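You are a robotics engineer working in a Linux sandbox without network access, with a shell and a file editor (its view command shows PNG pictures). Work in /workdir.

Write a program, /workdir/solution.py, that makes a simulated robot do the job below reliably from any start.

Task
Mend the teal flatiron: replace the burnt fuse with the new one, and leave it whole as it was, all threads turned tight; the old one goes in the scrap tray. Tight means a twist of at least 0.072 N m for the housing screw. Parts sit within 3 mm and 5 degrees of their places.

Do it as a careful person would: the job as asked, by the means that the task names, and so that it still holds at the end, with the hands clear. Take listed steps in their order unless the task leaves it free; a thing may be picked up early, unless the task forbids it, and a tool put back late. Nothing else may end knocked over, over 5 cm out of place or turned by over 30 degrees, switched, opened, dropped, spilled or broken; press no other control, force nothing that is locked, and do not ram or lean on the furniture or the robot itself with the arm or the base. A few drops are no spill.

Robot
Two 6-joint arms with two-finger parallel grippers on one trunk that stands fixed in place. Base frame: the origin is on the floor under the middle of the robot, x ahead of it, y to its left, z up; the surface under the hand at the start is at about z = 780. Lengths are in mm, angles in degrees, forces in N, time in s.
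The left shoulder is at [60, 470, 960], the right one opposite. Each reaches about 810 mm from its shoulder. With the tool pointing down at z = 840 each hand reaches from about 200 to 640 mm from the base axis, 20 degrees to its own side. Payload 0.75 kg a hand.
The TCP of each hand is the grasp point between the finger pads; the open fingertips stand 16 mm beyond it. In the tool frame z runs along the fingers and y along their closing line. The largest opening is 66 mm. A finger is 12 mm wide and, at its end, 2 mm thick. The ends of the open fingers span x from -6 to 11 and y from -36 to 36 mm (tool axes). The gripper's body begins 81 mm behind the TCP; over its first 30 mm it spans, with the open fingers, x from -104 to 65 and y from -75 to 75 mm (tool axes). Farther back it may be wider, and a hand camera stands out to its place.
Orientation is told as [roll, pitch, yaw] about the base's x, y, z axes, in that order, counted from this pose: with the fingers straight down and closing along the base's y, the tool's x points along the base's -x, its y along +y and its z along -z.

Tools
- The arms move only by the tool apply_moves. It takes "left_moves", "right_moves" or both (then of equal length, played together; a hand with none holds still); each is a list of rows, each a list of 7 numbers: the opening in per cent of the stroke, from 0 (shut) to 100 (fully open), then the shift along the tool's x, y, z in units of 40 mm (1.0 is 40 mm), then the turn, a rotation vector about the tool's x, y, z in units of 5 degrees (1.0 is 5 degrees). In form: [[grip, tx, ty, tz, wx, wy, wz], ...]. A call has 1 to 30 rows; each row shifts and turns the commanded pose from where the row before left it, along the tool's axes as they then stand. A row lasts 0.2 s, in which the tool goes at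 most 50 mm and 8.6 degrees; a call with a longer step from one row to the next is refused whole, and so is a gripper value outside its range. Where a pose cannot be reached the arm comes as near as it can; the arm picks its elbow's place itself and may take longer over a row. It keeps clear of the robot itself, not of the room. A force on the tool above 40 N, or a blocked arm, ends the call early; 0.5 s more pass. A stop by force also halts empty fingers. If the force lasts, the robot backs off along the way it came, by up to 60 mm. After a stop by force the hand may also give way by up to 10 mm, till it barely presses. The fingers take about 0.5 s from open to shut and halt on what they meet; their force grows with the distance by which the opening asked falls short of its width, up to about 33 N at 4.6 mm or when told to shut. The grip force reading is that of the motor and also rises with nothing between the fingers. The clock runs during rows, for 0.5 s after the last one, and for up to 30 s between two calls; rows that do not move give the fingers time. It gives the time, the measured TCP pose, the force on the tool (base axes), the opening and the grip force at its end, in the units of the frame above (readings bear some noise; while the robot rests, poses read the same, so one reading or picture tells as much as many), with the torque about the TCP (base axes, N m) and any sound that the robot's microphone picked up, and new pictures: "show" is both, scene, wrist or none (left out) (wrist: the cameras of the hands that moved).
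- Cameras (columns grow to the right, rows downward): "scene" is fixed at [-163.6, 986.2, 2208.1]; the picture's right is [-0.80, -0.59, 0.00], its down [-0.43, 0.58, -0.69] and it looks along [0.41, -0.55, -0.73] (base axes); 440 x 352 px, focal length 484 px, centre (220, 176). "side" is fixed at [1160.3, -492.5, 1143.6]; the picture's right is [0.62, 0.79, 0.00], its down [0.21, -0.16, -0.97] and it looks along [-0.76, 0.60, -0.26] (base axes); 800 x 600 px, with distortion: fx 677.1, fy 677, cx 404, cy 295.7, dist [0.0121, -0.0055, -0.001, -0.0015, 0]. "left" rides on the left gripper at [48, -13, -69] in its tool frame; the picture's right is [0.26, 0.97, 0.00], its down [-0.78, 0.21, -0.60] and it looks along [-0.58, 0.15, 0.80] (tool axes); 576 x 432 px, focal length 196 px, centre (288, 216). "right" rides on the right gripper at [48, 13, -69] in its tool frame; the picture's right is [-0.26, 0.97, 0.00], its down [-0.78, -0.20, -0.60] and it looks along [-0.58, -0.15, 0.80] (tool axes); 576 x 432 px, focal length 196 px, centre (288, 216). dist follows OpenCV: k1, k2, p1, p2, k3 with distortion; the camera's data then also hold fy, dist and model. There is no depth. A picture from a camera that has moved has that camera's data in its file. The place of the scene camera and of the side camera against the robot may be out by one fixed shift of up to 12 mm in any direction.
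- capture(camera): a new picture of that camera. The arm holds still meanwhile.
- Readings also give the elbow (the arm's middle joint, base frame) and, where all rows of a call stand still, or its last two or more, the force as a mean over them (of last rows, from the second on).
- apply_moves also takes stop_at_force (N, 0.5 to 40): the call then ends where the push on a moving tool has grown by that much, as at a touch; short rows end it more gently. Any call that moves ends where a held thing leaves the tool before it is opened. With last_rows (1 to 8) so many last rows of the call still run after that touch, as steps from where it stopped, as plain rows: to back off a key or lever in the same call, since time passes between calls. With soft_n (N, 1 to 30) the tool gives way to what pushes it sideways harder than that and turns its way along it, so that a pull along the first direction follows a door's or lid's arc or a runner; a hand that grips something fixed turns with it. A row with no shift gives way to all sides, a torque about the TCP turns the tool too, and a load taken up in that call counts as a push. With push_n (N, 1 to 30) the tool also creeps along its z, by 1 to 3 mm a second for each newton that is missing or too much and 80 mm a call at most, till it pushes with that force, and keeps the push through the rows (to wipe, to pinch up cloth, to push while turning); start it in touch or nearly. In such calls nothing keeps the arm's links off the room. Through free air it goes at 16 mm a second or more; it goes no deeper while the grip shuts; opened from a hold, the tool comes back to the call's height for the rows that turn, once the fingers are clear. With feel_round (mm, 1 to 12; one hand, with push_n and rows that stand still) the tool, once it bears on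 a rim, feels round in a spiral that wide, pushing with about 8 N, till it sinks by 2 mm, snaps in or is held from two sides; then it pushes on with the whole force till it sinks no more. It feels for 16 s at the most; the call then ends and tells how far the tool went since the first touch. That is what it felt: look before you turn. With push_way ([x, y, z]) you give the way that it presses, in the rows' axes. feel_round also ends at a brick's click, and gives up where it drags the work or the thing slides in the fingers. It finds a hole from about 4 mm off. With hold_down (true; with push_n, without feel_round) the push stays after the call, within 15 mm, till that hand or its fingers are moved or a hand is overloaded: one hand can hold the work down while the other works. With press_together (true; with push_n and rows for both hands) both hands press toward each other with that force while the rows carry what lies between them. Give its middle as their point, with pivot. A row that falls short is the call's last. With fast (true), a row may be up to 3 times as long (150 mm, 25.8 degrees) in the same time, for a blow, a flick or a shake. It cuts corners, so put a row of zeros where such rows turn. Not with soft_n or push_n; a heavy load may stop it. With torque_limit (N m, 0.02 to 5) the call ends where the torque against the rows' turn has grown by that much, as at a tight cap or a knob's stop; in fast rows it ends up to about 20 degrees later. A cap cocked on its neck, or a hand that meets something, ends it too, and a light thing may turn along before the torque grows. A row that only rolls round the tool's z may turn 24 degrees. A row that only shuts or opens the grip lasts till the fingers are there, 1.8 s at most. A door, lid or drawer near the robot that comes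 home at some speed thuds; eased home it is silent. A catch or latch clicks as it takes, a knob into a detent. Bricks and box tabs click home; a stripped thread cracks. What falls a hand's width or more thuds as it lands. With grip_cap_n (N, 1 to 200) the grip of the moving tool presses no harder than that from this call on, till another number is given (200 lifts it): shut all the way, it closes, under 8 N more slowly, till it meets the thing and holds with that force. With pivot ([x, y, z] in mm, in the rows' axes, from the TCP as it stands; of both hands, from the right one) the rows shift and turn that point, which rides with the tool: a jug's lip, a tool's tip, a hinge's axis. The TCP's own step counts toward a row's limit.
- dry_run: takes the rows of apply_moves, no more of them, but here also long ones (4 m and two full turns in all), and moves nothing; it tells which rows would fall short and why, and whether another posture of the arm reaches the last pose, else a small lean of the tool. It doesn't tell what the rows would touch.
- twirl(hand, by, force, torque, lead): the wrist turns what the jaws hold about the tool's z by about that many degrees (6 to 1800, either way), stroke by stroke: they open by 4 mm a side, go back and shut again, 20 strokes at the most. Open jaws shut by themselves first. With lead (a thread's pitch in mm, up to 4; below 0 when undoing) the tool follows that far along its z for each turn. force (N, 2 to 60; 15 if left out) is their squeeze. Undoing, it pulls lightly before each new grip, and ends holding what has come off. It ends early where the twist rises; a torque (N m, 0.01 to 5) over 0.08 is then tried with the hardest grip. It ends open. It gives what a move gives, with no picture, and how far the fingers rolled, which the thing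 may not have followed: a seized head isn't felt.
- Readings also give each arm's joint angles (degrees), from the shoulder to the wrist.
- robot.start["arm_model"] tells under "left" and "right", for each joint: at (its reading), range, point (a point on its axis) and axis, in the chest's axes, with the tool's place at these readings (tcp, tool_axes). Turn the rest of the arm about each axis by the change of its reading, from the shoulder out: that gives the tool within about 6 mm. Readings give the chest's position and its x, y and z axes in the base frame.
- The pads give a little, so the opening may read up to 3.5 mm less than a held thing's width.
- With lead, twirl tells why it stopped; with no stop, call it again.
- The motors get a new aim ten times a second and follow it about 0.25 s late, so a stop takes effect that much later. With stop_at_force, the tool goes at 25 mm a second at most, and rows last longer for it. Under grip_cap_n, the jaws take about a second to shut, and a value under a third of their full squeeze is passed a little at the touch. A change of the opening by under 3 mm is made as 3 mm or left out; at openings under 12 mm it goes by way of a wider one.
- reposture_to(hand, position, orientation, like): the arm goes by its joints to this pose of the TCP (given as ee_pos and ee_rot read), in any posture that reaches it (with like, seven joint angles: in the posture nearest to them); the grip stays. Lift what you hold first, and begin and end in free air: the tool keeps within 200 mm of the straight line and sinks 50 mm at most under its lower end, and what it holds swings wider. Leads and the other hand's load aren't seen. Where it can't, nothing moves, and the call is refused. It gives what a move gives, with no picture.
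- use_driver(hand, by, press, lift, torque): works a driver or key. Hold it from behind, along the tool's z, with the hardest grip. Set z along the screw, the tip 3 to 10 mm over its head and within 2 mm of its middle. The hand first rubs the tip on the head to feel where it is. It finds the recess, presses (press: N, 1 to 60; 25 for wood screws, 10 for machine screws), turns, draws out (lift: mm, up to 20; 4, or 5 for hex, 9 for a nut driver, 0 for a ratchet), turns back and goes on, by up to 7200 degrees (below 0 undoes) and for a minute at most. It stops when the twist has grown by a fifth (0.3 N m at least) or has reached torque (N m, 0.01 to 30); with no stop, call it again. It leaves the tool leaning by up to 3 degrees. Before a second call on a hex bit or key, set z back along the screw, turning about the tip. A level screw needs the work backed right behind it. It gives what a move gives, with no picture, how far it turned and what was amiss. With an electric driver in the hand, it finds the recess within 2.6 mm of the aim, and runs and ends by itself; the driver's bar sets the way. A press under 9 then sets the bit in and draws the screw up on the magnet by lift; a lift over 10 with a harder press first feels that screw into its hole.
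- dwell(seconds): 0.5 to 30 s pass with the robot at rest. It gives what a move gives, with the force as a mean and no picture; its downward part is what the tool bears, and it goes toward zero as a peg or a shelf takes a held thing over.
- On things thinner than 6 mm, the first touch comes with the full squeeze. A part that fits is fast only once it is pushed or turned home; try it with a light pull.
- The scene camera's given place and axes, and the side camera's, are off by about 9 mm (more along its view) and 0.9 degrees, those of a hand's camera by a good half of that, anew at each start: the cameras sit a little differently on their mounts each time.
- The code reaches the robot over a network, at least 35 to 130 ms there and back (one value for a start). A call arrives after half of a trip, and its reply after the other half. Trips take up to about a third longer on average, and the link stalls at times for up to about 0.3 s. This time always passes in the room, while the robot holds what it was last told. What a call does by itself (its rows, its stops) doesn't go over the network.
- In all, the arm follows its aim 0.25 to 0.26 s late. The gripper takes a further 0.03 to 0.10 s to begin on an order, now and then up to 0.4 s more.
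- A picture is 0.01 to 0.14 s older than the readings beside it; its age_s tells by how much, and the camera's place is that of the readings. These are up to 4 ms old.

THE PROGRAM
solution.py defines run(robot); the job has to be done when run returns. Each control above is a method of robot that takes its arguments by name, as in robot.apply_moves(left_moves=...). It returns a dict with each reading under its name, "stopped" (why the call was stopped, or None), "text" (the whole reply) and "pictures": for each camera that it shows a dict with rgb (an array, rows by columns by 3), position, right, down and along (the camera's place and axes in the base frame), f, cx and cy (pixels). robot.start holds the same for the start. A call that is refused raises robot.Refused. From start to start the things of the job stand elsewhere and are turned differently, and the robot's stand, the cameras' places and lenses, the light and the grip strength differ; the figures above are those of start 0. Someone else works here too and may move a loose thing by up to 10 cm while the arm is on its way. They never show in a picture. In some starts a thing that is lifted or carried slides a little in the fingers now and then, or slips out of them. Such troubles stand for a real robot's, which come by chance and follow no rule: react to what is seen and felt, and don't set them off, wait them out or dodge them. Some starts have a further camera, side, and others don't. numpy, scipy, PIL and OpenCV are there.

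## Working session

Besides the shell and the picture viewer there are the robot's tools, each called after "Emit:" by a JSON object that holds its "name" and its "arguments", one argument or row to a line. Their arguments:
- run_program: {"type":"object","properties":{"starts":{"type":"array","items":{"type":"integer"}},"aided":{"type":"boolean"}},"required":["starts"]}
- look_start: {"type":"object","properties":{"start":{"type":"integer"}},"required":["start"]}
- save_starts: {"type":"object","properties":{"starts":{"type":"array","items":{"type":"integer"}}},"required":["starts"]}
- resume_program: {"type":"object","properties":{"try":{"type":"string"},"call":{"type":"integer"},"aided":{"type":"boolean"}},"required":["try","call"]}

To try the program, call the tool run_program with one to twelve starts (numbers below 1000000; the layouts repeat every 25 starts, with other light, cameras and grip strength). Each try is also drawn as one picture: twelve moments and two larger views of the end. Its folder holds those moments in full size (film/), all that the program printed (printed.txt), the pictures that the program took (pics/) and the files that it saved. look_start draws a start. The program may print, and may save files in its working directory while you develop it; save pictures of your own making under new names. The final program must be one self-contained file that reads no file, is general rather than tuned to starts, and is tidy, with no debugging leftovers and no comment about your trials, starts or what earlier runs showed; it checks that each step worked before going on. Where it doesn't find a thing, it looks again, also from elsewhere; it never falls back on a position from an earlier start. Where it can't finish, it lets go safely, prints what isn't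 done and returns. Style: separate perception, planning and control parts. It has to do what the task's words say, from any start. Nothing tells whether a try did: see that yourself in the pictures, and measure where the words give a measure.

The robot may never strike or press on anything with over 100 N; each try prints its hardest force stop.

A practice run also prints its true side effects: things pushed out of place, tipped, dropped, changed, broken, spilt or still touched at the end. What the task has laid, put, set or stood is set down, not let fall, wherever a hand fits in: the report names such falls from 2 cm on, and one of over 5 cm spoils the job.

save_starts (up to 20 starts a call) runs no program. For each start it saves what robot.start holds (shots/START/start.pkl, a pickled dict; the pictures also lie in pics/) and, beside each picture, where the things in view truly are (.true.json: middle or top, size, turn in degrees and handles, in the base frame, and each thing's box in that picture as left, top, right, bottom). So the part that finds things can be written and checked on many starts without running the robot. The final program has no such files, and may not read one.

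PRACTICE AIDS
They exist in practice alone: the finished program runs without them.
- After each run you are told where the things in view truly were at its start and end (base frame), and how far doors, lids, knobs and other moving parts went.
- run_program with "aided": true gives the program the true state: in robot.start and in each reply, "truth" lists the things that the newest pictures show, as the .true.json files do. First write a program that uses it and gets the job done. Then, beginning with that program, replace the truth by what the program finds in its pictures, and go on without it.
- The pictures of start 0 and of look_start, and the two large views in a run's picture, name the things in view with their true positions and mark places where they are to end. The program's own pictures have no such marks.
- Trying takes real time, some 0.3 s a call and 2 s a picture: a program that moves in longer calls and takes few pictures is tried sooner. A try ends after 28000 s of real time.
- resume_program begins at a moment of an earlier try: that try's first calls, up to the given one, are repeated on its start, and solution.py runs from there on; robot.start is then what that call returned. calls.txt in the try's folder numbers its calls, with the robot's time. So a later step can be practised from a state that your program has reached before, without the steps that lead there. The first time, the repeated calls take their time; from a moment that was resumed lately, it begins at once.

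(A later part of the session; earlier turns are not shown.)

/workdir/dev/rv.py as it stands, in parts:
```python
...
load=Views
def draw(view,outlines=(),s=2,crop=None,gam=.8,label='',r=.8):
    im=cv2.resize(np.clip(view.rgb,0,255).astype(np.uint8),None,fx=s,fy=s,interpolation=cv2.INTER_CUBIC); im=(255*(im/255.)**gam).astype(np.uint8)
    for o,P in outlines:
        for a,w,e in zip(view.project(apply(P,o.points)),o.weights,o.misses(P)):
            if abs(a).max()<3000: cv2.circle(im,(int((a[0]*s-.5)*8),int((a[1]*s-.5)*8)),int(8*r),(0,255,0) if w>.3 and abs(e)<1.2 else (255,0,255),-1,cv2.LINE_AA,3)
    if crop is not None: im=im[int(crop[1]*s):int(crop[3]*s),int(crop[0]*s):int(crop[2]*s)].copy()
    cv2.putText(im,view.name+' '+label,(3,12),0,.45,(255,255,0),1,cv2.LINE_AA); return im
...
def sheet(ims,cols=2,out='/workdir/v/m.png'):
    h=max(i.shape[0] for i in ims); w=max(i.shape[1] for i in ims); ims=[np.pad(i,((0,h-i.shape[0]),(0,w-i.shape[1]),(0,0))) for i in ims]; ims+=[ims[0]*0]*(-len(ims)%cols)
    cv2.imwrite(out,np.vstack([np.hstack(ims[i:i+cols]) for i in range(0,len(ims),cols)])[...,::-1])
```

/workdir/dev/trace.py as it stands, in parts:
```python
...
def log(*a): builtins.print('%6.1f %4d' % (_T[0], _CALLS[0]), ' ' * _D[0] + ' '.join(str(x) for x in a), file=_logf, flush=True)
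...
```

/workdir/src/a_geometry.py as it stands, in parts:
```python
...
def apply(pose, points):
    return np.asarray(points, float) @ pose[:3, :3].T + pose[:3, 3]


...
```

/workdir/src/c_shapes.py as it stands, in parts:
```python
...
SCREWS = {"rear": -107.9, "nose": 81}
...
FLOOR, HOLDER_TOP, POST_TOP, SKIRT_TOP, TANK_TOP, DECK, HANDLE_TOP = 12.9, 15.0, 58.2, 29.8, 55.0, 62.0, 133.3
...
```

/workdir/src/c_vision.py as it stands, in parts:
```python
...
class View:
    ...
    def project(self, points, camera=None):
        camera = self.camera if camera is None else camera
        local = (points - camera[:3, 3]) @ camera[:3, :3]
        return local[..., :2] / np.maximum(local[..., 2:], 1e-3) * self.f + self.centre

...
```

```bash
cd /workdir && cat dev/e48.py dev/trace.py dev/rv.py; cat src/a_geometry.py src/b_calib.py
```

```text
# experiment: gates of the housing (needle watched, screws stirred), cure by pinching
_LIMIT = 3900
def truth(J, *names, quiet=False):
    T = J.arms[0].robot.capture(camera='scene').get('truth') or []
    T = [t for t in T if any(n in t['name'] for n in names) and 'driver' not in t['name'] and 'centre' in t and t['centre'][0] < 760]
    T.sort(key=lambda t: (t['name'].split()[-1], t['centre'][1]))
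    s = ' | '.join('%s %s t%s' % (t['name'].split()[-1][:4], [round(x) for x in t['centre']], t.get('tilt')) for t in T)
    if not quiet: log('TRUE', s)
    return T
def screws(J):
    T = truth(J, 'screw', 'teal housing', 'soleplate'); S = [t for t in T if 'screw' in t['name']]
    return ' '.join('%.0f/%s' % (t['centre'][2], t.get('tilt')) for t in S), len(S) == 2 and all(t['centre'][2] < 856.2 and (t.get('tilt') or 0) < 21 for t in S)
def screw_truth(J, end):
    at = apply(J.iron.pose, (SCREWS[end], 0, DECK)); T = [t for t in truth(J, 'screw') if np.linalg.norm(np.array(t['centre'])[:2] - at[:2]) < 30 and t['centre'][2] > 845]
    return '%.0f/%s' % (T[0]['centre'][2], T[0].get('tilt')) if T else None
_su = Job.stand_up
def _su2(self, stance, leaning):
    t0 = screw_truth(self, stance.end); ahead = unit(self.at_screw(stance)[:3, 0] * (1, 1, 0))
    _su(self, stance, leaning); t1 = screw_truth(self, stance.end)
    log('CURE', stance.end, 'lean', stance.lean, 'along %.1f across %.1f' % (leaning @ ahead, np.cross(ahead, leaning)[2]), 'tilt', t0, '->', t1)
Job.stand_up = _su2
def _dir(r):
    a = _RNG.uniform(0, 6.283); return r * np.array([np.cos(a), np.sin(a), 0])
def placed(J, part):
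    v = VIEWS_[-1]; rest = Thing([s for s in J.iron.shapes if s not in part.shapes], J.iron.pose)
    s = Sighting([v], Thing(part.shapes, J.iron.pose), [rest, J.bench.board], (3, 3, 3, 2, 2, 2)); r = Sighting([v], rest, [Thing(part.shapes, J.iron.pose), J.bench.board], (3, 3, 0.5, .3, .3, 2))
    log('PLACED', part.name, offset(r.pose, s.pose), 'q %.2f %.2f n %d %d' % (s.quality, r.quality, s.count, r.count))
VIEWS_ = []; _v3 = Arm.view
def _view3(self):
    VIEWS_[:] = [_v3(self)]; return VIEWS_[0]
Arm.view = _view3
def cycle(J, trials, dirty):
    housing = J.parts['housing']; eye = np.eye(4); ngate, sgate = housing.gates
    if housing not in J.bench.loose: log('BEFORE', screws(J))
    J.pick(housing, J.any_grip(housing)); arm = J.grip.arm; truth(J, 'screw', 'teal housing', 'needle')
    for aside in ([_dir(5.0)] if trials else []) + list(spiral(8)):
        went = J.insert(housing, ngate, eye, aside); T = {t['name'].split()[-1]: t['centre'][2] for t in truth(J, 'needle', 'teal housing')}
        log('NEEDLE aside %.1f went %s' % (np.linalg.norm(aside), went), 'push', T.get('needle', 0) - T.get('housing', 0) + 33 if went else '')
        if went: break
    for k in range(trials + 3):
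        last = k >= trials; d = _dir(0 if last and not dirty else _RNG.choice([1.3, 2.0]) if dirty or k % 3 else 0)
        tool = shifted(J.take_aim(eye), d); focus = apply(inverse(J.grip.pose), sgate.point)
        if arm.pose[2, 3] - tool[2, 3] > sgate.height + 8: arm.line(raised(tool, sgate.height + 7), 4)
        arm.thread(raised(tool, sgate.height), focus, 0.25); bears = arm.sink(raised(tool, 2.8), step=2, focus=focus); a = screws(J)
        if last and dirty: tool = shifted(tool, -d); break
        tool = shifted(tool, -d); p = J.iron.pose; c = _CALLS[0]
        stirred = J.stir(raised(tool, 2.8), focus); tool = J.take_aim(eye); arm.settle(raised(tool, 2.8), 0.4, 0.8, 0.3, focus); b = screws(J)
        log('GATE aside %.1f' % np.linalg.norm(d), _s(bears), a, '->', b, stirred, 'iron moved', offset(p, J.iron.pose)[[0, 1, 5]], 'calls', _CALLS[0] - c)
        if last and b[1]: break
        if k < trials + 2:
            for h in (4.5, 6, 8, 10): arm.settle(raised(tool, h), 0.6, 1.0, tries=2)
            arm.line(raised(tool, sgate.height + 9), 4)
    arm.sink(tool, beyond=4.0, bearing=6, focus=focus); tool = arm.pose; J.leave_in_seat(); J.locate(J.iron, arm, tool, 46); placed(J, housing); log('SEATED', screws(J))
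_st48 = Job.steps
def _st48b(self):
    global _RNG
    _RNG = np.random.default_rng(self.n); J = self; S = _st48(self)
    def cure(end):
        t = screw_truth(J, end)
        if t is None or not t.startswith('855'):
            for _ in range(2):
                try: J.back_off(J.stand_over(end).arm, 25); break
                except Mishap: pass
            log('RESULT', end, t, '->', screw_truth(J, end))
    cy = lambda trials, dirty: [('c', lambda: (log('== cycle wall %.0f' % (time.time() - _W)), cycle(J, trials, dirty))), ('n', lambda: cure('nose')), ('r', lambda: cure('rear'))]
    return S[:5] + cy(5, False) + (cy(0, True) * 3 + cy(3, False)) * 10
Job.steps = _st48b


# ---- development trace (not part of the final program) ----
import re, pickle, builtins, time, traceback, os, copy
np.set_printoptions(precision=1, suppress=True, linewidth=220)
_logf = open('log.txt', 'w'); _D = [0]; _J = [None]; _N = [0]; _CALLS = [0]; _T = [0.0]
def log(*a): builtins.print('%6.1f %4d' % (_T[0], _CALLS[0]), ' ' * _D[0] + ' '.join(str(x) for x in a), file=_logf, flush=True)
def _p(pose):
    return '%s y%.1f t%.1f' % (pose[:3, 3], heading(pose), np.degrees(np.arccos(min(abs(pose[2, 2]), 1))))
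def _s(a):
    if isinstance(a, Arm): return a.side
    if isinstance(a, Part): return a.name
    if isinstance(a, Thing): return 'iron' if SOLEPLATE in a.shapes else 'tray' if TRAY in a.shapes else 'thing'
    if isinstance(a, Grip): return 'grip(%s lean %s w %s hd %.0f)' % (a.arm.side, a.lean, a.hold.width, heading(a.pose))
    if isinstance(a, Move): return 'move(%s -> %s)' % (_s(a.grip), _p(a.pose))
    if isinstance(a, Stance): return 'stance(%s %s lean %s to %s sw %s)' % (a.arm.side, *a[1:])
    if isinstance(a, View): return 'v%d' % getattr(a, 'n', -1)
    if isinstance(a, np.ndarray) and a.shape == (4, 4): return _p(a)
    if isinstance(a, (list, tuple)): return '[' + ','.join(_s(x) for x in a[:4]) + ('..' if len(a) > 4 else '') + ']'
    if isinstance(a, (float, np.floating)): return '%.2f' % a
    return str(a)
def _wrap(cls, name, after=None, before=True):
    f = getattr(cls, name, None)
    if f is None: return
    def g(self, *a, **k):
        if before: log('>' + name, *map(_s, a))
        _D[0] += 1; t = time.process_time()
        try: r = f(self, *a, **k)
        finally: _D[0] -= 1
        if after:
            x = after(self, a, r); t = time.process_time() - t
            log('<' + name, x, '(cpu %.1f)' % t if t > 1.5 else '')
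        return r
    setattr(cls, name, g)
def _arm(A, T=None):
    o = A.reply
    return '%s %s F%s tz %.3f gap %.1f' % (A.pose[:3, 3], '' if T is None else 'e%s' % offset(T, A.pose), A.force, np.dot(o[A.side + '_ft_torque'], A.pose[:3, 2]), A.gap)
_take = Arm.take; _SEEN = {}
def _take2(self, reply):
    _take(self, reply); _T[0] = reply['time_s']
    x = [l for l in reply['text'].splitlines() if 'heard' in l]
    for l in reply['text'].splitlines():
        key = re.sub(r'[-0-9., \[\]]+', '#', l)[:60]; _SEEN[key] = _SEEN.get(key, 0) + 1
        if not re.match(r'(time_s|left_|right_|chest|truth|heard)', l) and _SEEN[key] < 6: log('TEXT', l[:260])
    if x or reply['stopped']: log('!!', x, (reply['stopped'] or '')[:160], 'F', self.force)
Arm.take = _take2
_CENTRES = {'skirt': (0, 0, 26), 'tank': (-15, 0, 42.5), 'housing': (-1, 0, 82), 'heel rest': (-117, 0, 64), 'soleplate': (-15, 0, 30), 'new fuse': (-72, 0, 19.5), 'burnt fuse': (-72, 0, 19.5)}
class _Counted:
    def __init__(self, robot): self._r = robot; self.start = robot.start; self.Refused = robot.Refused; self.last = None
    def __getattr__(self, n):
        f = getattr(self._r, n)
        def g(*a, **k):
            if time.time() - _W > _LIMIT: raise _Done()
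            _CALLS[0] += 1; r = f(*a, **k); self.last = r; return r
        return g
_view = Arm.view
VIEWS = []
def _shapes(thing): return [next((n for n, v in globals().items() if v is s), None) or next('HEADS.' + e for e, v in HEADS.items() if v is s) for s in thing.shapes]
def _view2(self):
    v = _view(self); v.n = _N[0]; _N[0] += 1
    truth = self.robot.last.get('truth') or []; J = _J[0]
    d = dict(side=self.side, q=self.q.copy(), gap=self.gap, values=self.calibration.values.copy(), mount=self.calibration.mount, gains=self.gains.copy(), truth=truth,
             pic={k: x for k, x in self.picture.items() if k != 'rgb'}, iron=(_shapes(J.iron), J.iron.pose.copy()), board=J.bench.board.pose.copy(),
             loose=[(t.name, _shapes(t), t.pose.copy()) for t in J.bench.loose], held=J.held and J.held.name, t=_T[0], call=_CALLS[0])
    VIEWS.append(d); pickle.dump((self.robot.start['arm_model'], VIEWS), open('views.pkl', 'wb'))
    if _SAVE_PICS: cv2.imwrite('v%03d.png' % v.n, self.picture['rgb'][..., ::-1])
    out = []
    for t in truth:
        key = next((k for k in ('soleplate', 'screw', 'needle') if k in t['name'] and 'driver' not in t['name']), None) or next((p.name for p in J.bench.loose if p.name in t['name']), None)
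        if key and 'centre' in t and _LAST.get((key, round(t['centre'][1] / 60))) != (t['centre'], t.get('yaw'), t.get('tilt')):
            _LAST[key, round(t['centre'][1] / 60)] = (t['centre'], t.get('yaw'), t.get('tilt')); out.append('%s %s y%s t%s' % (key, [round(x) for x in t['centre']], t.get('yaw'), t.get('tilt')))
    log('VIEW', v.n, self.side, '| '.join(out))
    return v
_LIMIT = 5400; _W = time.time(); _LAST = {}; _SAVE_PICS = False
Arm.view = _view2
_Sighting = Bench.sighting
def _sighting(self, thing, views, spread, pose=None, **o):
    s = _Sighting(self, thing, views, spread, pose, **o); ref = thing.pose if pose is None else pose
    if not _QUIET[0]: log('sight', _s(thing), 'q%.2f n%d' % (s.quality, s.count), 'd', np.r_[apply(s.pose, thing.middle) - apply(ref, thing.middle), offset(ref, s.pose)[3:]], 'sd', s.doubt)
    return s
Bench.sighting = _sighting; _QUIET = [0]
_seek = Bench.seek
def _seek2(self, thing, *a, **k):
    _QUIET[0] += 1
    try: r = _seek(self, thing, *a, **k)
    finally: _QUIET[0] -= 1
    log('seek', _s(thing), r, *( (thing.place, 'y%.1f' % heading(thing.pose)) if r else ())); return r
Bench.seek = _seek2
for _n in 'search pick set_down release insert stand_over turn_screw lost close_on bring draw_out stand_up'.split(): _wrap(Job, _n)
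_wrap(Job, 'travel', lambda s, a, r: _s(a[0]) + ' ' + _arm(a[0], a[1]), False)
_wrap(Job, 'locate', lambda s, a, r: '%s %s %s' % (_s(a[0]), a[0].place, _p(a[0].pose)), False)
_wrap(Job, 'calibrate', lambda s, a, r: '%s %s iron %s board %s' % (a[0].side, a[0].calibration.values, _p(s.iron.pose), _p(s.bench.board.pose)))
_wrap(Job, 'ready', lambda s, a, r: _arm(a[0].arm, a[1]), False)
_wrap(Job, 'needle_enters', lambda s, a, r: r, False); _wrap(Job, 'stir', lambda s, a, r: r)
_fk = find_knob
def find_knob(view, place):
    r = _fk(view, place); log('knob', r); return r
_wrap(Arm, 'thread', lambda s, a, r: '%s focus e%s' % (_arm(s, a[0]), -s.error(a[0], a[1])), False)
for _n in ('stands_out', 'resists'): _wrap(Job, _n, lambda s, a, r: '%s %s turned %.2f' % (a[1:], r, s.out[a[0].end]), False)
_wrap(Job, 'pick', lambda s, a, r: _arm(a[1].arm), False)
_wrap(Job, 'back_off', lambda s, a, r: _arm(a[0]), False)
for _n in ('parking', 'carry', 'turning_stance', 'pinching_stance', 'side_view'): _wrap(Planner, _n, lambda s, a, r: _s(r), False)
_wrap(Arm, 'settle', lambda s, a, r: _arm(s, a[0]) + (' focus e%s' % -s.error(a[0], a[4]) if len(a) > 4 else ''), False)
_wrap(Arm, 'sink', lambda s, a, r: _s(r) + ' ' + _arm(s, a[0]), False)
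for _n in ('grip', 'press', 'strokes', 'pinch'): _wrap(Arm, _n, lambda s, a, r: _s(a) + ' ' + _arm(s), False)
_fh = find_head
def find_head(view, place, *a):
    r = _fh(view, place, *a); log('head', r if r is None else (r - place)[:2], 'in tool', r if r is None else apply(inverse(view.tool), r)); return r
_resync = Arm.resync
def _resync2(self):
    q, c, p = self.q.copy(), self.command.copy(), self.pose; _resync(self); d = offset(p, self.pose)
    if np.abs(d).max() > 1.5 or np.abs(c - self.idle).max() > 2.5 or (c == self.command).all(): log('resync', self.side, 'lead was', c - q, 'moved', d, 'REFUSED' * bool((c == self.command).all()))
Arm.resync = _resync2
_wrap(Job, 'weigh_up', lambda s, a, r: '%s F%s' % (offset(s._g0, s.grip.pose), s.grip.arm.force), False); _wu = Job.weigh_up
def _wu2(self): self._g0 = self.grip.pose; return _wu(self)
Job.weigh_up = _wu2
_cand = candidates
def candidates(*a, **k):
    r = _cand(*a, **k)
    if not _QUIET[0]: log('cands', ['%.2f %s' % (s, apply(p, a[1].middle)[:2].round()) for s, p in r])
    return r
MOVES = []; _play = Arm.play
def _play2(self, commands, rest=1, **o):
    q0, c0 = self.q.copy(), self.command.copy(); r = _play(self, commands, rest, **o)
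    MOVES.append((_CALLS[0], self.side, q0, c0, len(commands), self.q.copy(), self.command.copy(), self.force.copy(), _AIM[0])); _AIM[0] = None
    if len(MOVES) % 20 == 0: pickle.dump(MOVES, open('moves.pkl', 'wb'))
    return r
Arm.play = _play2; _nudge = Arm.nudge; _AIM = [None]
def _nudge2(self, target, *a, **k):
    _AIM[0] = self.calibration.joints(target); return _nudge(self, target, *a, **k)
Arm.nudge = _nudge2
for _c in (Mishap, Stuck):
    def _init(self, *a): Exception.__init__(self, *a); log('**', type(self).__name__, *a)
    _c.__init__ = _init
_steps = Job.steps
class _Done(BaseException): pass
def _steps2(self):
    def one(name, f):
        def g():
            if _UNTIL and _UNTIL in name: raise _Done()
            log('==', name, 'wall %.0f' % (time.time() - _W)); return f()
        return name, g
    return [one(*s) for s in _steps(self)]
Job.steps = _steps2; _UNTIL = None
def run(robot):
    global _W
    _W = time.time()
    job = _J[0] = Job(_Counted(robot))
    m = re.search(r'(?:start|mock/)(\d+)', os.getcwd()); job.n = int(m.group(1)) if m else int(sum(robot.start['left_ee_pos']) * 10); log('cwd', os.getcwd(), job.n)
    try: job.run()
    except _Done: pass
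    except Exception: log(traceback.format_exc()); print(traceback.format_exc()[-500:])
    log('== end wall %.0f' % (time.time() - _W))
"""load the views of a run: V=load('054_start30'); V[k].bench is the belief just before that view"""
exec(open('/workdir/dev/lib.py').read())
sys.path.insert(0,'/workdir/dev')
def _shape(n): return HEADS[n[6:]] if n.startswith('HEADS.') else globals()[n]
class Views:
    def __init__(s,run):
        s.dir=glob.glob('/workdir/runs/'+run)[0] if not run.startswith('/') else run
        s.model,s.D=pickle.load(open(s.dir+'/views.pkl','rb'))
        s.files=[f for f in sorted(glob.glob(s.dir+'/pics/*.png'),key=lambda f:int(f.split('/')[-1].split('_')[0])) if not f.split('/')[-1].startswith('000') and 'scene' not in f.split('/')[-1]] or sorted(glob.glob(s.dir+'/v*.png'))
    def __len__(s): return len(s.D)
    def __getitem__(s,k):
        d=s.D[k]; c=Calibration(Chain(s.model[d['side']],np.array([0,0,960.])),d['mount']); c.values=d['values']
        raw=cv2.imread(s.files[k])[...,::-1].copy(); v=View(dict(d['pic'],rgb=raw),c,d['q'],d['gap']); v.develop(d['gains']); v.raw=raw; v.name='%s v%d'%(s.dir.split('start')[-1],k); v.d=d; v.truth=d['truth']
        B=v.bench=Bench(Thing([_shape(n) for n in d['iron'][0]],d['iron'][1],'iron')); B.board.pose=d['board']; B.loose=[Thing([_shape(n) for n in sh],p,nm) for nm,sh,p in d['loose']]
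        v.balance(B.board,B.others()); return v
    def true(s,k,name): return [t for t in s.D[k]['truth'] if name in t['name']]
load=Views
def draw(view,outlines=(),s=2,crop=None,gam=.8,label='',r=.8):
    im=cv2.resize(np.clip(view.rgb,0,255).astype(np.uint8),None,fx=s,fy=s,interpolation=cv2.INTER_CUBIC); im=(255*(im/255.)**gam).astype(np.uint8)
    for o,P in outlines:
        for a,w,e in zip(view.project(apply(P,o.points)),o.weights,o.misses(P)):
            if abs(a).max()<3000: cv2.circle(im,(int((a[0]*s-.5)*8),int((a[1]*s-.5)*8)),int(8*r),(0,255,0) if w>.3 and abs(e)<1.2 else (255,0,255),-1,cv2.LINE_AA,3)
    if crop is not None: im=im[int(crop[1]*s):int(crop[3]*s),int(crop[0]*s):int(crop[2]*s)].copy()
    cv2.putText(im,view.name+' '+label,(3,12),0,.45,(255,255,0),1,cv2.LINE_AA); return im
def show(v,thing=None,spread=Bench.LYING,**k):
    thing=thing or v.bench.iron; S=v.bench.sighting(thing,[v],spread)
    return draw(v,[(S.outlines[0],S.pose)],label='q%.2f n%d'%(S.quality,S.count),**k)
def around(v,p,w=60,h=45):
    u=np.clip(v.project(np.array(p,float)),(w,h),v.size-(w,h)).astype(int); return (u[0]-w,u[1]-h,u[0]+w,u[1]+h)
def sheet(ims,cols=2,out='/workdir/v/m.png'):
    h=max(i.shape[0] for i in ims); w=max(i.shape[1] for i in ims); ims=[np.pad(i,((0,h-i.shape[0]),(0,w-i.shape[1]),(0,0))) for i in ims]; ims+=[ims[0]*0]*(-len(ims)%cols)
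    cv2.imwrite(out,np.vstack([np.hstack(ims[i:i+cols]) for i in range(0,len(ims),cols)])[...,::-1])
import contextlib
import itertools
from collections import namedtuple

import cv2
import numpy as np
from scipy import ndimage
from scipy.interpolate import CubicSpline
from scipy.spatial import ConvexHull
from scipy.spatial.transform import Rotation

UP = np.array([0.0, 0.0, 1.0])
TOOL_DOWN = np.diag([-1.0, 1.0, -1.0])


def unit(v):
    return v / (np.linalg.norm(v, axis=-1, keepdims=True) + 1e-12)


def turn(vector):
    """Rotation matrix of a rotation vector given in degrees."""
    return cv2.Rodrigues(np.radians(np.asarray(vector, float)))[0]


def turn_of(matrix):
    """Rotation vector, in degrees, of a rotation matrix."""
    return Rotation.from_matrix(matrix[:3, :3]).as_rotvec(degrees=True)


def frame(position=(0, 0, 0), rotation=None):
    pose = np.eye(4)
    pose[:3, 3] = position
    if rotation is not None:
        pose[:3, :3] = rotation
    return pose


def inverse(pose):
    return frame(-pose[:3, :3].T @ pose[:3, 3], pose[:3, :3].T)


def apply(pose, points):
    return np.asarray(points, float) @ pose[:3, :3].T + pose[:3, 3]


def shifted(pose, shift):
    return frame(shift) @ pose


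def raised(pose, height):
    return shifted(pose, (0, 0, height))


def blend(a, b, share):
    """The pose that lies the given share of the way from a to b."""
    return frame(a[:3, 3] + share * (b[:3, 3] - a[:3, 3]),
                 a[:3, :3] @ turn(share * turn_of(a[:3, :3].T @ b[:3, :3])))


def offset(a, b):
    """Shift (mm) and turn (degrees) that lead from pose a to pose b, in base axes."""
    return np.r_[b[:3, 3] - a[:3, 3], turn_of(b[:3, :3] @ a[:3, :3].T)]


def heading(pose):
    return float(np.degrees(np.arctan2(pose[1, 0], pose[0, 0])))


def wrap(angle, period=360.0):
    return (angle + period / 2) % period - period / 2


def pose_of_reading(position, roll_pitch_yaw):
    return frame(position, Rotation.from_euler("xyz", roll_pitch_yaw, degrees=True).as_matrix() @ TOOL_DOWN)


class Chain:
    """Kinematics of one arm. Joints in degrees: swing, shoulder, elbow, twist, wrist, roll."""

    USED = [0, 1, 3, 4, 5, 6]
    FLANGE = np.array([[0.0, 0.0, 1.0], [0.0, 1.0, 0.0], [-1.0, 0.0, 0.0]])

    def __init__(self, model, chest):
        points = np.array(model["point"]) + chest
        mirror = np.sign(model["axis"][0][2])
        self.signs = np.array([mirror, 1, 1, mirror, 1, mirror])
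        self.shoulder = points[1]
        self.upper = np.linalg.norm(points[3] - points[1])
        self.fore = np.linalg.norm(points[5] - points[3])
        self.hand = np.linalg.norm(np.array(model["tcp"]) + chest - points[5])
        self.crank = 90 - model["at"][1] - np.degrees(np.arcsin((points[3] - points[1])[2] / self.upper))
        limits = np.sort(np.array(model["range"])[self.USED] * self.signs[:, None], axis=1)
        self.low, self.high = limits[:, 0], limits[:, 1]

    def joints_of(self, angles):
        return np.array(angles)[self.USED] * self.signs

    def forward(self, q, jacobian=False):
        """Tool pose, and if wanted its motion (mm, degrees) for one degree of each joint."""
        swing = turn([0, 0, q[0]])
        elbow = self.shoulder + swing @ turn([0, q[1] + self.crank, 0])[:, 2] * self.upper
        fore = swing @ turn([0, q[1] + q[2] - 90, 0])
        wrist = elbow + fore[:, 0] * self.fore
        hand = fore @ turn([q[3], 0, 0]) @ turn([0, q[4], 0])
        pose = frame(wrist + hand[:, 0] * self.hand, hand @ turn([q[5], 0, 0]) @ self.FLANGE)
        if not jacobian:
            return pose
        axes = np.array([UP, swing[:, 1], swing[:, 1], fore[:, 0], hand[:, 1], hand[:, 0]])
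        arms = pose[:3, 3] - np.array([self.shoulder, self.shoulder, elbow, wrist, wrist, wrist])
        return pose, np.vstack([np.radians(np.cross(axes, arms)).T, axes.T])

    def stretch(self, pose):
        """Distance of the wrist from the shoulder when the tool has this pose."""
        return np.linalg.norm(pose[:3, 3] - pose[:3, 2] * self.hand - self.shoulder)

    def solve(self, pose):
        """Elbow-up joints for a pose; the arm is fully stretched if the pose is too far."""
        wrist = pose[:3, 3] - pose[:3, 2] * self.hand - self.shoulder
        span = np.linalg.norm(wrist)
        bend = np.arccos(np.clip((span ** 2 - self.upper ** 2 - self.fore ** 2) / (2 * self.upper * self.fore), -1, 1))
        rise = np.arcsin(wrist[2] / span) + np.arctan2(self.fore * np.sin(bend), self.upper + self.fore * np.cos(bend))
        q = np.array([np.degrees(np.arctan2(wrist[1], wrist[0])), 90 - np.degrees(rise) - self.crank,
                      np.degrees(bend) + self.crank, 0, 0, 0])
        rest = (turn([0, 0, q[0]]) @ turn([0, q[1] + q[2] - 90, 0])).T @ pose[:3, :3] @ self.FLANGE.T
        q[3:] = np.degrees([np.arctan2(rest[1, 0], -rest[2, 0]), np.arccos(np.clip(rest[0, 0], -1, 1)),
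                            np.arctan2(rest[0, 1], rest[0, 2])])
        return q


class Calibration:
    """Maps an arm's joint readings to the true poses of its tool and camera.

    Values: joint offsets (6), sag of four joints under gravity (4), shift (3) and tilt (2) of the
    arm's foot, shift (3) and turn (3) of the camera on its mount.
    """

    SPREAD = np.array([2.0] * 3 + [2.5] * 3 + [0.4] * 4 + [7.0] * 3 + [0.7] * 2 + [4.0] * 3 + [0.4] * 3)

    def __init__(self, chain, mount):
        self.chain = chain
        self.mount = mount
        self.values = np.zeros(len(self.SPREAD))

    def _errors(self, q, values):
        errors = values[:6].copy()
        errors[1:5] += values[6:10] * self.chain.forward(q, True)[1][2, 1:5] / np.radians(500.0)
        return errors

    def _foot(self, values):
        pivot = self.chain.shoulder
        return frame(pivot + values[10:13], turn([values[13], values[14], 0])) @ frame(-pivot)

    def camera_in_tool(self, values=None):
        values = self.values if values is None else values
        return frame(values[15:18], turn(values[18:21])) @ self.mount

    def tool(self, q, values=None):
        values = self.values if values is None else values
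        return self._foot(values) @ self.chain.forward(q + self._errors(q, values))

    def camera(self, q, values=None):
        return self.tool(q, values) @ self.camera_in_tool(values)

    def stretch(self, pose):
        return self.chain.stretch(inverse(self._foot(self.values)) @ pose)

    def joints(self, pose):
        """The joint readings at which the tool truly has this pose."""
        true = self.chain.solve(inverse(self._foot(self.values)) @ pose)
        return true - self._errors(true - self.values[:6], self.values)
```

```bash
cd /workdir && ls runs | grep 062 | tr '\n' ' '; cat dev/lib.py; grep -h -B3 -A1 "knob" runs/062_start125/log.txt | cut -c1-200 | head -30; grep -h "side_view" runs/062_*/log.txt | cut -c1-120 | awk '{print $4,$5,$6,$7,$8,$9}' | sort | uniq | head -20
```

```text
062_start125 062_start126 062_start127 062_start128 062_start129 062_start130 062_start133 062_start137 062_start142 062_start147 062_start166 062_start173 import sys,pickle,glob,json,os,time
for _f in sorted(glob.glob('/workdir/src/*.py')): exec(compile(open(_f).read(),_f,'exec'))
np.set_printoptions(precision=1,suppress=True,linewidth=180)
 963.8  461   <side_view [309.9  69.7 995.4] y-177.2 t60.0 
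 978.6  464   <travel right [309.3  69.  991.6] e[-0.6 -0.7 -3.8 -0.1  0.5 -0. ] F[-0.7 -1.5 -0.7] tz 0.015 gap 13.6 
 978.6  465   VIEW 54 right housing [456, 33, 904] y91.0 t1| screw [459, -74, 878] y58.0 t1| screw [455, 116, 882] y-17.0 t1| needle [454, 89, 881] y92.0 t5
 978.6  465   knob 1.5
 979.8  466   <sink [-2.55,False] [459.1  12.4 938. ] e[ 0.2 -1.  -2.6  0.6 -0.1  0.1] F[-3.4  4.7 -2.3] tz 0.012 gap 29.4 
 979.8  467   VIEW 55 right housing [459, 31, 900] y91.0 t1| screw [463, -78, 875] y58.0 t1| screw [457, 113, 878] y-16.0 t1| needle [457, 84, 881] y93.0 t5
 979.8  467   knob 9.0
 979.8  467  <needle_enters False (cpu 1.9)
--
1006.5  493   <settle [456.6  15.4 953.2] e[ 0.4 -1.5 -3.4  0.9  0.6 -0.1] F[-4.6  3.2 -3.3] tz -0.031 gap 29.4 focus e[-0.6  0.1 -2.2  0.9  0.6 -0.1] 
1007.6  494  <thread [455.9  16.6 940.5] e[ -0.   -0.7 -13.2   2.1   1.6  -0.2] F[-1.1  1.8 -1.8] tz 0.026 gap 29.4 focus e[ -2.6   3.1 -10.3   2.1   1.6  -0.2] 
1007.6  495   VIEW 57 right housing [454, 36, 903] y91.0 t3| screw [457, -71, 874] y58.0 t3| screw [452, 119, 882] y-17.0 t3| needle [452, 92, 872] y107.0 t2
1007.6  495   knob -5.5
1007.6  495   <sink [-0.16,False] [455.9  16.6 940.5] e[-0.  -0.7 -0.2  2.1  1.6 -0.2] F[-1.1  1.8 -1.8] tz 0.026 gap 29.4 
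1007.6  496   VIEW 58 right 
1007.6  496   knob -6.0
1007.6  496  <needle_enters True 
--
1745.3 1189   <side_view [307.8  70.5 997.3] y-177.0 t60.0 
1760.3 1192   <travel right [305.9  71.  994.5] e[-1.9  0.6 -2.8 -0.3  0.6  0.2] F[-0.8 -1.8 -1.2] tz -0.005 gap 15.8 
1760.3 1193   VIEW 85 right housing [452, 35, 905] y90.0 t1| screw [451, -76, 886] y86.0 t66| screw [453, 117, 882] y-45.0 t1| needle [454, 89, 873] y72.0 t3
1760.3 1193   knob -7.5
1762.5 1195   <sink [-3.81,False] [454.6  14.2 935.5] e[-1.1  1.3 -3.8  0.   0.5 -0.1] F[-5.6  5.9 -2.9] tz 0.031 gap 29.4 
1762.5 1196   VIEW 86 right housing [454, 33, 899] y90.0 t1| screw [453, -78, 879] y86.0 t66| screw [455, 115, 876] y-45.0 t1| needle [455, 87, 866] y73.0 t1
1762.5 1196   knob -3.0
1762.5 1196  <needle_enters True (cpu 2.1)
--
2099.9 1469   <side_view [310.6  68.9 995. ] y-177.3 t60.0 
2114.3 1472   <travel right [309.1  68.7 991.5] e[-1.5 -0.2 -3.5 -0.   0.6  0.1] F[-0.3 -1.7 -0.8] tz 0.010 gap 15.8 
2114.3 1473   VIEW 107 right housing [457, 32, 905] y90.0 t2| screw [455, -79, 884] y55.0 t68| screw [457, 110, 890] y-50.0 t78| needle [457, 86, 873] y76.0 t2
[ 166.5 104.1 1020.1] y-157.3 t60.0
[ 168.9 103.6 1019.8] y-157.6 t60.0
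[ 172.1 103. 1018. ] y-157.9
[ 172.8 104.7 1020. ] y-157.9
[ 173.3 102.6 1020. ] y-158.0
[ 173.8 103.4 1019.2] y-158.0 t60.0
[ 238.8 95.4 1022.7] y-153.9 t60.0
[ 239.5 111.9 1003. ] y-153.2
[ 240.1 93.5 1020.8] y-154.1 t60.0
[ 249.4 89.1 1025.1] y-144.8 t60.0
[ 253.8 89.5 1024.5] y-145.2 t60.0
[ 263.1 87.9 1001.9] y-172.0 t60.0
[ 265.8 124.4 1005.9] y-170.5 t60.0
[ 274.5 119.6 1004.7] y-171.4 t60.0
[ 274.8 105.5 1009.6] y-162.6 t60.0
[ 276.3 127.8 1020.5] y-165.0 t60.0
[ 286.6 109. 1021.1] y-156.7 t60.0
[ 287.3 104.4 1017. ] y-157.0
[ 288.3 103.5 1017. ] y-157.1
[ 292.3 104.1 1018.6] y-157.4 t60.0
```

```bash
cd /workdir && for f in runs/062_*/log.txt; do echo $f; grep -E "BEFORE|SEATED|RESULT" $f | cut -c12-100 | tr '\n' ';' | sed 's/  */ /g' | cut -c1-600; echo; done
```

```text
runs/062_start125/log.txt
 BEFORE ('855/0 855/0', True); SEATED ('863/58 863/41', False); RESULT nose 863/41 -> 855/0; RESULT rear 857/66 -> 857/66; BEFORE ('857/66 855/0', False); SEATED ('857/66 856/47', False); RESULT nose 856/47 -> 857/79; RESULT rear 856/66 -> 856/66; BEFORE ('856/66 857/79', False); SEATED ('856/66 857/83', False); RESULT nose 857/83 -> 857/83; RESULT rear 856/66 -> 856/66; BEFORE ('856/66 857/83', False); SEATED ('856/66 857/83', False); RESULT nose 857/83 -> 857/83; RESULT rear 856/66 -> 856/66; BEFORE ('856/66 857/83', False);

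runs/062_start126/log.txt
 BEFORE ('855/0 855/0', True); SEATED ('856/51', False); RESULT nose 856/51 -> 855/0; RESULT rear None -> 856/57; BEFORE ('856/57 855/0', False); SEATED ('855/0', False); RESULT rear None -> 856/58; BEFORE ('856/58 855/0', False); SEATED ('855/0', False); RESULT rear None -> 857/67; BEFORE ('857/67 855/0', False); SEATED ('855/0', False); RESULT rear None -> 856/66; BEFORE ('856/66 855/0', False); SEATED ('856/48', False); RESULT nose 856/48 -> 855/0; RESULT rear None -> 856/63; BEFORE ('856/63 855/0', False); SEATED ('856/55', False); RESULT nose 856/55 -> 855/0; RESULT rear None -> 856/63; B

runs/062_start127/log.txt
 BEFORE ('857/34 855/0', False); SEATED ('856/57', False); RESULT nose 856/57 -> 857/40; RESULT rear None -> 855/0; BEFORE ('855/0 857/40', False); SEATED ('856/47', False); RESULT nose 856/47 -> 856/49; RESULT rear None -> 856/50; BEFORE ('856/50 856/49', False); SEATED ('856/54', False); RESULT nose 856/54 -> 857/83; RESULT rear None -> 855/0; BEFORE ('855/0 857/82', False); SEATED ('857/82', False); RESULT nose 857/82 -> 857/82; RESULT rear None -> 855/31; BEFORE ('855/31 857/82', False);

runs/062_start128/log.txt
 BEFORE ('855/0 855/0', True); SEATED ('857/0 858/12', False); RESULT nose 858/12 -> 858/8;

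runs/062_start129/log.txt
 BEFORE ('855/0 855/0', True); SEATED ('856/48 856/63', False); RESULT nose 856/63 -> 855/28; RESULT rear 856/49 -> 856/49; BEFORE ('856/49 855/28', False); SEATED ('856/49 856/51', False); RESULT nose 856/51 -> 856/34; RESULT rear 856/51 -> 856/51; BEFORE ('856/51 856/34', False); SEATED ('856/52 856/45', False); RESULT nose 856/45 -> 855/0; RESULT rear 856/51 -> 856/51; BEFORE ('856/51 855/0', False); SEATED ('856/52 855/0', False); RESULT rear 856/52 -> 856/52; BEFORE ('856/52 855/0', False);

runs/062_start130/log.txt
 BEFORE ('855/0 855/0', True); SEATED ('855/0 856/67', False); RESULT nose 856/67 -> 857/82; BEFORE ('855/0 857/82', False); SEATED ('855/0 857/77', False); RESULT nose 857/77 -> 857/79; BEFORE ('855/0 857/79', False); SEATED ('855/0 857/79', False); RESULT nose 857/79 -> 857/79; BEFORE ('855/0 857/79', False); SEATED ('856/50 857/79', False); RESULT nose 857/79 -> 857/79; RESULT rear 856/50 -> 855/0; BEFORE ('855/0 857/82', False); SEATED ('856/47 857/82', False); RESULT nose 857/82 -> 857/82; RESULT rear 856/47 -> 855/0; BEFORE ('855/0 857/82', False);

runs/062_start133/log.txt
 BEFORE ('855/0 855/0', True); SEATED ('857/67 855/0', False); RESULT rear 857/67 -> 857/67; BEFORE ('857/67 855/0', False); SEATED ('857/67 855/0', False); RESULT rear 857/67 -> 857/67; BEFORE ('857/67 855/0', False); BEFORE ('857/66 855/0', False); SEATED ('857/66 855/0', False); RESULT rear 857/66 -> 857/66; BEFORE ('857/66 855/0', False); SEATED ('857/66 855/0', False); RESULT rear 857/66 -> 857/66; BEFORE ('857/66 855/0', False);

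runs/062_start137/log.txt
 BEFORE ('855/0 855/0', True); SEATED ('855/0 856/43', False); RESULT nose 856/43 -> 855/0; BEFORE ('855/0 855/0', True); SEATED ('856/50 855/0', False); RESULT rear 856/50 -> 858/1; BEFORE ('858/1 860/1', False); SEATED ('858/1 860/1', False); RESULT nose 860/1 -> 860/1; RESULT rear 858/1 -> 858/1; BEFORE ('858/1 860/1', False); SEATED ('858/1 860/1', False); RESULT nose 860/1 -> 860/1; RESULT rear 858/1 -> 858/1; BEFORE ('858/1 860/1', False); SEATED ('859/50 860/1', False); RESULT nose 860/1 -> 860/1;

runs/062_start142/log.txt
 BEFORE ('855/0 855/0', True); SEATED ('856/50 855/0', False); RESULT rear 856/50 -> 857/41; BEFORE ('857/41 855/0', False); SEATED ('856/62 855/0', False); RESULT rear 856/62 -> 857/80; BEFORE ('857/80 855/0', False); SEATED ('857/80 855/0', False); RESULT rear 857/80 -> 857/80; BEFORE ('857/80 855/0', False); SEATED ('857/82 855/0', False); RESULT rear 857/82 -> 857/82; BEFORE ('857/82 855/0', False);

runs/062_start147/log.txt
 BEFORE ('855/0 855/0', True); SEATED ('855/0', False); RESULT rear None -> 855/0; BEFORE ('855/0 855/0', True); SEATED ('855/0', False); RESULT rear None -> 855/0; BEFORE ('855/0 855/0', True); SEATED ('855/0', False); RESULT rear None -> 855/0; BEFORE ('855/0 855/0', True);

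runs/062_start166/log.txt
 BEFORE ('855/0 855/0', True); SEATED ('856/47 856/50', False); RESULT nose 856/50 -> 855/27; RESULT rear 856/47 -> 855/29; BEFORE ('855/29 862/2', False); SEATED ('857/2 865/11', False); RESULT nose 865/11 -> 865/13; RESULT rear 857/2 -> 858/11; BEFORE ('858/11', False); SEATED ('857/37 863/52', False); RESULT nose 863/52 -> 860/43; RESULT rear 858/34 -> 859/3; BEFORE ('859/3 860/47', False);

runs/062_start173/log.txt
 BEFORE ('855/0 855/0', True); SEATED ('855/0 855/0', True); BEFORE ('855/0 855/0', True); SEATED ('856/50 855/0', False); RESULT rear 856/50 -> None; BEFORE ('857/77', False); SEATED ('857/77 855/0', False); RESULT rear None -> None; BEFORE ('857/77', False); SEATED ('857/77 857/27', False); RESULT nose 857/27 -> 855/0; RESULT rear None -> None; BEFORE ('857/77 855/0', False); SEATED ('857/77 855/0', False); RESULT rear None -> None; BEFORE ('857/77', False); SEATED ('857/77 856/44', False); RESULT nose 856/44 -> 855/0; RESULT rear None -> None; BEFORE ('857/77 855/0', False); SEATED ('857/77
```

```bash
cd /workdir && cat > dev/t_ol.py <<'E'
exec(open('/workdir/dev/rv.py').read())
ims=[]
for run in ['062_start125','062_start127','062_start129','062_start130','062_start142','062_start147']:
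    V=load(run); ks=[k for k,d in enumerate(V.D) if d['side']=='right' and d['held']=='housing']
    v=V[ks[1]]; H=[t for t in v.bench.loose if t.name=='housing'][0]
    c=v.project(apply(H.pose,(-14,0,DECK)))
    x0=int(np.clip(c[0]-150,0,276)); y0=int(np.clip(c[1]-80,0,432-150))
    ims.append(draw(v,s=2.5,crop=(x0,y0,x0+300,y0+150),label='%s'%[round(np.linalg.norm(apply(H.pose,(x,0,DECK))-v.eye)) for x in SCREWS.values()]))
sheet(ims,2)
E
python3 dev/t_ol.py
```

```text
(no output)
```

View /workdir/v/m.png

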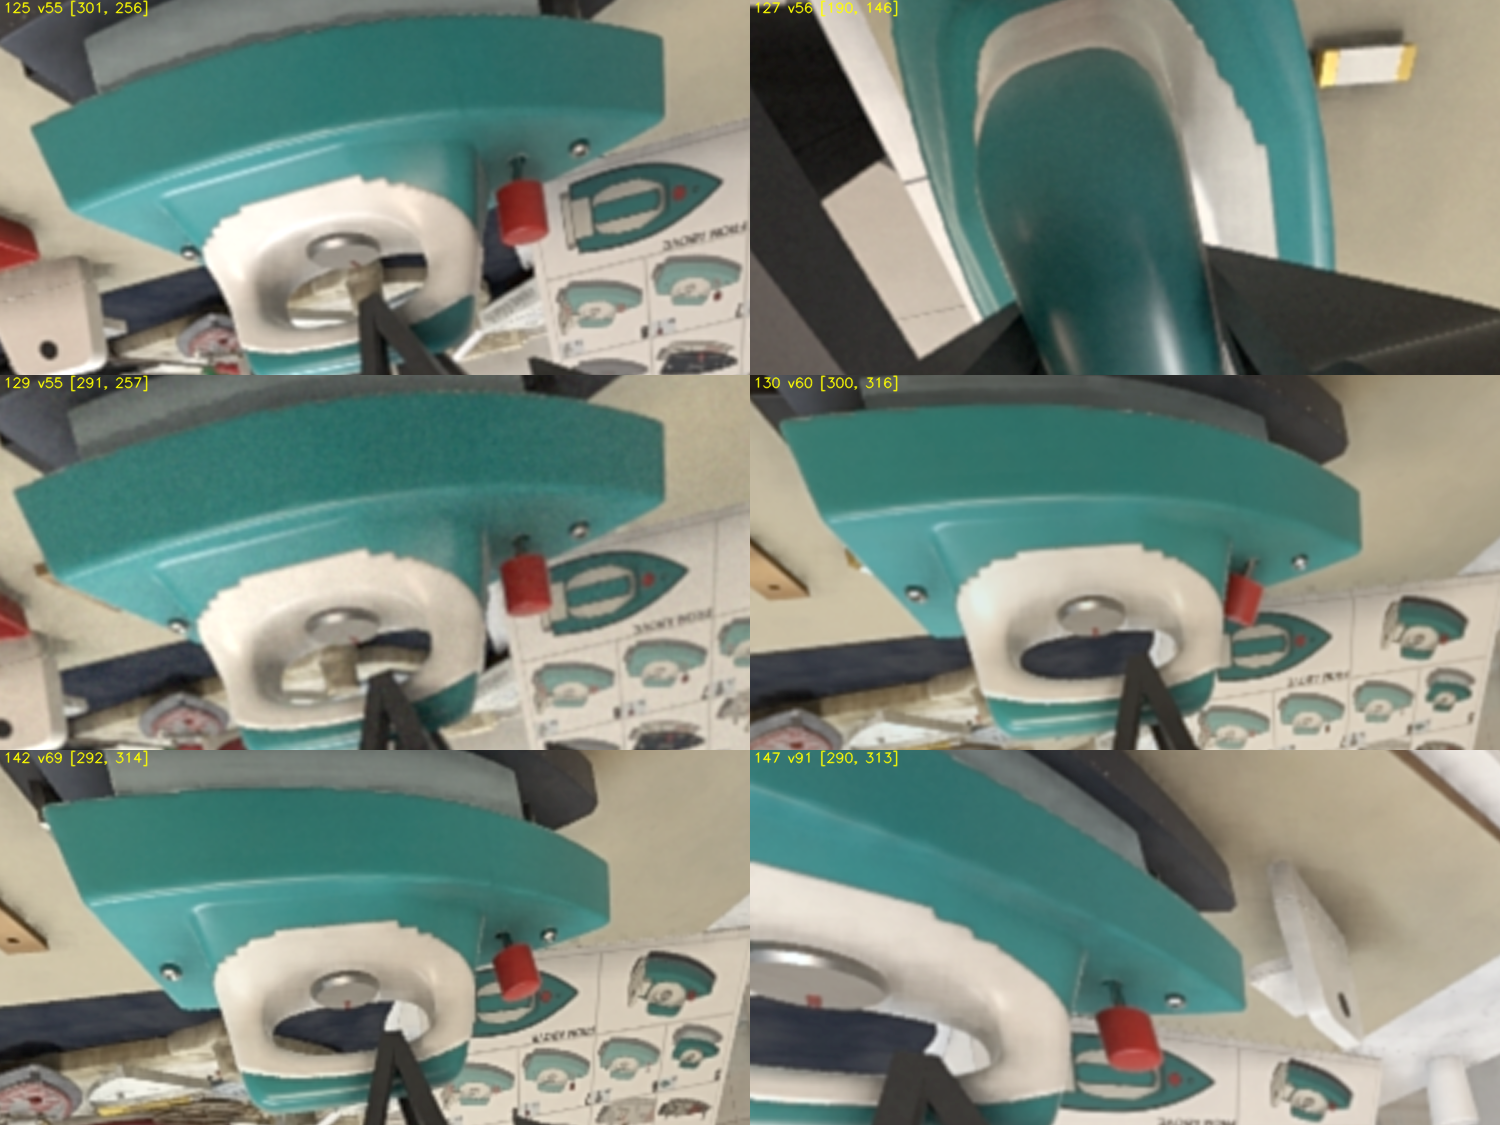

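```bash
cd /workdir && python3 - <<'E'
import re,glob
for f in sorted(glob.glob('runs/06[12]_*/log.txt')):
    L=open(f).read().splitlines()
    for i,l in enumerate(L):
        if 'BEFORE' in l:
            t=[int(x) for x in re.findall(r'/(\d+)',l)]
            if any(15<x<46 for x in t):
                nx=[m for m in L[i+1:i+120] if 'TRUE' in m][:1]
                print(f[5:17],l[12:50],'->',re.findall(r'scre \[\d+, -?\d+, (\d+)\] t(\d+)',nx[0]) if nx else '', re.findall(r'hous \[\d+, -?\d+, (\d+)\]',nx[0]) if nx else '')
E
grep -h "GATE" runs/062_*/log.txt | cut -c13-90 | head -50
```

```text
062_start126 BEFORE ('857/43 855/0', False) -> [('897', '1')] ['922']
062_start126 BEFORE ('857/39 855/0', False) ->  
062_start127 BEFORE ('857/34 855/0', False) -> [('897', '3')] ['925']
062_start127 BEFORE ('855/0 857/40', False) -> [('905', '38')] ['924']
062_start127 BEFORE ('855/31 857/82', False) ->  
062_start129 BEFORE ('856/49 855/28', False) -> [('904', '47'), ('897', '0')] ['922']
062_start129 BEFORE ('856/51 856/34', False) -> [('902', '51'), ('905', '45')] ['922']
062_start142 BEFORE ('857/41 855/0', False) -> [('904', '64'), ('900', '1')] ['923']
062_start166 BEFORE ('855/29 862/2', False) -> [('897', '5')] ['931']
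GATE aside 0.0 [-1.83,False] ('855/0 855/0', True) -> ('855/0 855/0', True) Tr
GATE aside 1.3 [-2.52,False] ('857/33 856/32', False) -> ('859/48 860/47', Fal
GATE aside 1.3 [-1.06,False] ('857/48 859/45', False) -> ('859/49 858/52', Fal
GATE aside 0.0 [-2.15,False] ('856/49 857/51', False) -> ('858/51 858/49', Fal
GATE aside 1.3 [-1.65,False] ('857/51 858/47', False) -> ('863/53 863/48', Fal
GATE aside 0.0 [-0.16,False] ('858/56 859/45', False) -> ('858/60 857/43', Fal
GATE aside 0.0 [-1.34,False] ('857/63 858/44', False) -> ('863/63 863/49', Fal
GATE aside 0.0 [-2.28,False] ('857/62 857/46', False) -> ('863/63 863/49', Fal
GATE aside 0.0 [0.69,False] ('859/67 862/82', False) -> ('861/67 863/82', Fals
GATE aside 2.0 [2.84,True] ('862/66 863/83', False) -> ('862/66 863/82', False
GATE aside 1.3 [2.10,True] ('860/67 863/82', False) -> ('860/67 863/82', False
GATE aside 0.0 [-0.82,False] ('857/67 860/82', False) -> ('859/66 859/83', Fal
GATE aside 0.0 [-0.97,False] ('857/67 859/83', False) -> ('857/67 860/83', Fal
GATE aside 0.0 [-1.88,False] ('855/0', False) -> ('855/0', False) True iron mo
GATE aside 2.0 [-1.57,False] ('857/32', False) -> ('859/45', False) True iron 
GATE aside 1.3 [-2.15,False] ('856/42', False) -> ('858/41', False) True iron 
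GATE aside 0.0 [-0.29,False] ('860/39', False) -> ('860/43', False) True iron 
GATE aside 2.0 [-1.53,False] ('858/42', False) -> ('859/43', False) True iron 
GATE aside 0.0 [-1.70,False] ('857/42', False) -> ('858/48', False) True iron 
GATE aside 0.0 [-1.91,False] ('857/47', False) -> ('859/46', False) True iron 
GATE aside 0.0 [-1.73,False] ('856/46', False) -> ('858/49', False) True iron 
GATE aside 0.0 [3.39,True] ('858/0', False) -> ('858/0', False) False iron mov
GATE aside 2.0 [-1.60,False] ('857/42', False) -> ('859/43', False) True iron 
GATE aside 2.0 [-0.90,False] ('859/43', False) -> ('859/44', False) True iron 
GATE aside 0.0 [-1.46,False] ('856/44', False) -> ('859/45', False) True iron 
GATE aside 0.0 [-1.30,False] ('856/45', False) -> ('860/49', False) True iron 
GATE aside 0.0 [-1.33,False] ('857/49', False) -> ('860/48', False) True iron 
GATE aside 0.0 [-1.02,False] ('856/42', False) -> ('860/44', False) True iron 
GATE aside 1.3 [-1.03,False] ('856/42', False) -> ('858/51', False) True iron 
GATE aside 1.3 [0.43,False] ('859/51', False) -> ('859/53', False) True iron m
GATE aside 0.0 [-0.42,False] ('858/53', False) -> ('858/56', False) True iron 
GATE aside 2.0 [-0.54,False] ('857/55', False) -> ('857/56', False) True iron 
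GATE aside 0.0 [-2.44,False] ('857/55', False) -> ('861/57', False) True iron 
GATE aside 0.0 [-1.71,False] ('857/55', False) -> ('859/57', False) True iron 
GATE aside 0.0 [-1.52,False] ('857/56', False) -> ('860/56', False) True iron 
GATE aside 0.0 [8.73,True] ('855/0 873/6', False) -> ('855/0 871/6', False) Fa
GATE aside 2.0 [6.21,True] ('855/29 870/6', False) -> ('855/0 868/5', False) F
GATE aside 1.3 [7.06,True] ('857/5 866/3', False) -> ('856/3 865/3', False) Fa
GATE aside 0.0 [5.48,True] ('857/2 863/2', False) -> ('857/1 861/1', False) Fa
GATE aside 1.3 [3.07,True] ('857/0 857/0', False) -> ('857/0 857/0', False) Fa
GATE aside 0.0 [2.66,True] ('857/0 858/8', False) -> ('857/0 858/9', False) Fa
GATE aside 0.0 [2.96,True] ('857/0 857/0', False) -> ('857/0 857/0', False) Fa
GATE aside 0.0 [2.82,True] ('857/0 858/13', False) -> ('857/0 858/12', False) 
GATE aside 0.0 [-0.23,False] ('855/0 856/1', True) -> ('855/0 855/0', True) Tr
GATE aside 2.0 [-3.18,False] ('856/47 856/30', False) -> ('862/46 855/0', Fals
GATE aside 2.0 [-0.46,False] ('860/45 857/34', False) -> ('863/47 857/44', Fal
GATE aside 0.0 [-0.06,False] ('859/48 859/43', False) -> ('859/48 858/48', Fal
GATE aside 1.3 [-0.33,False] ('859/48 859/48', False) -> ('860/46 857/54', Fal
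GATE aside 0.0 [-2.82,False] ('857/46 856/55', False) -> ('862/44 863/56', Fal
GATE aside 0.0 [-2.56,False] ('856/46 858/57', False) -> ('863/49 857/64', Fal
```

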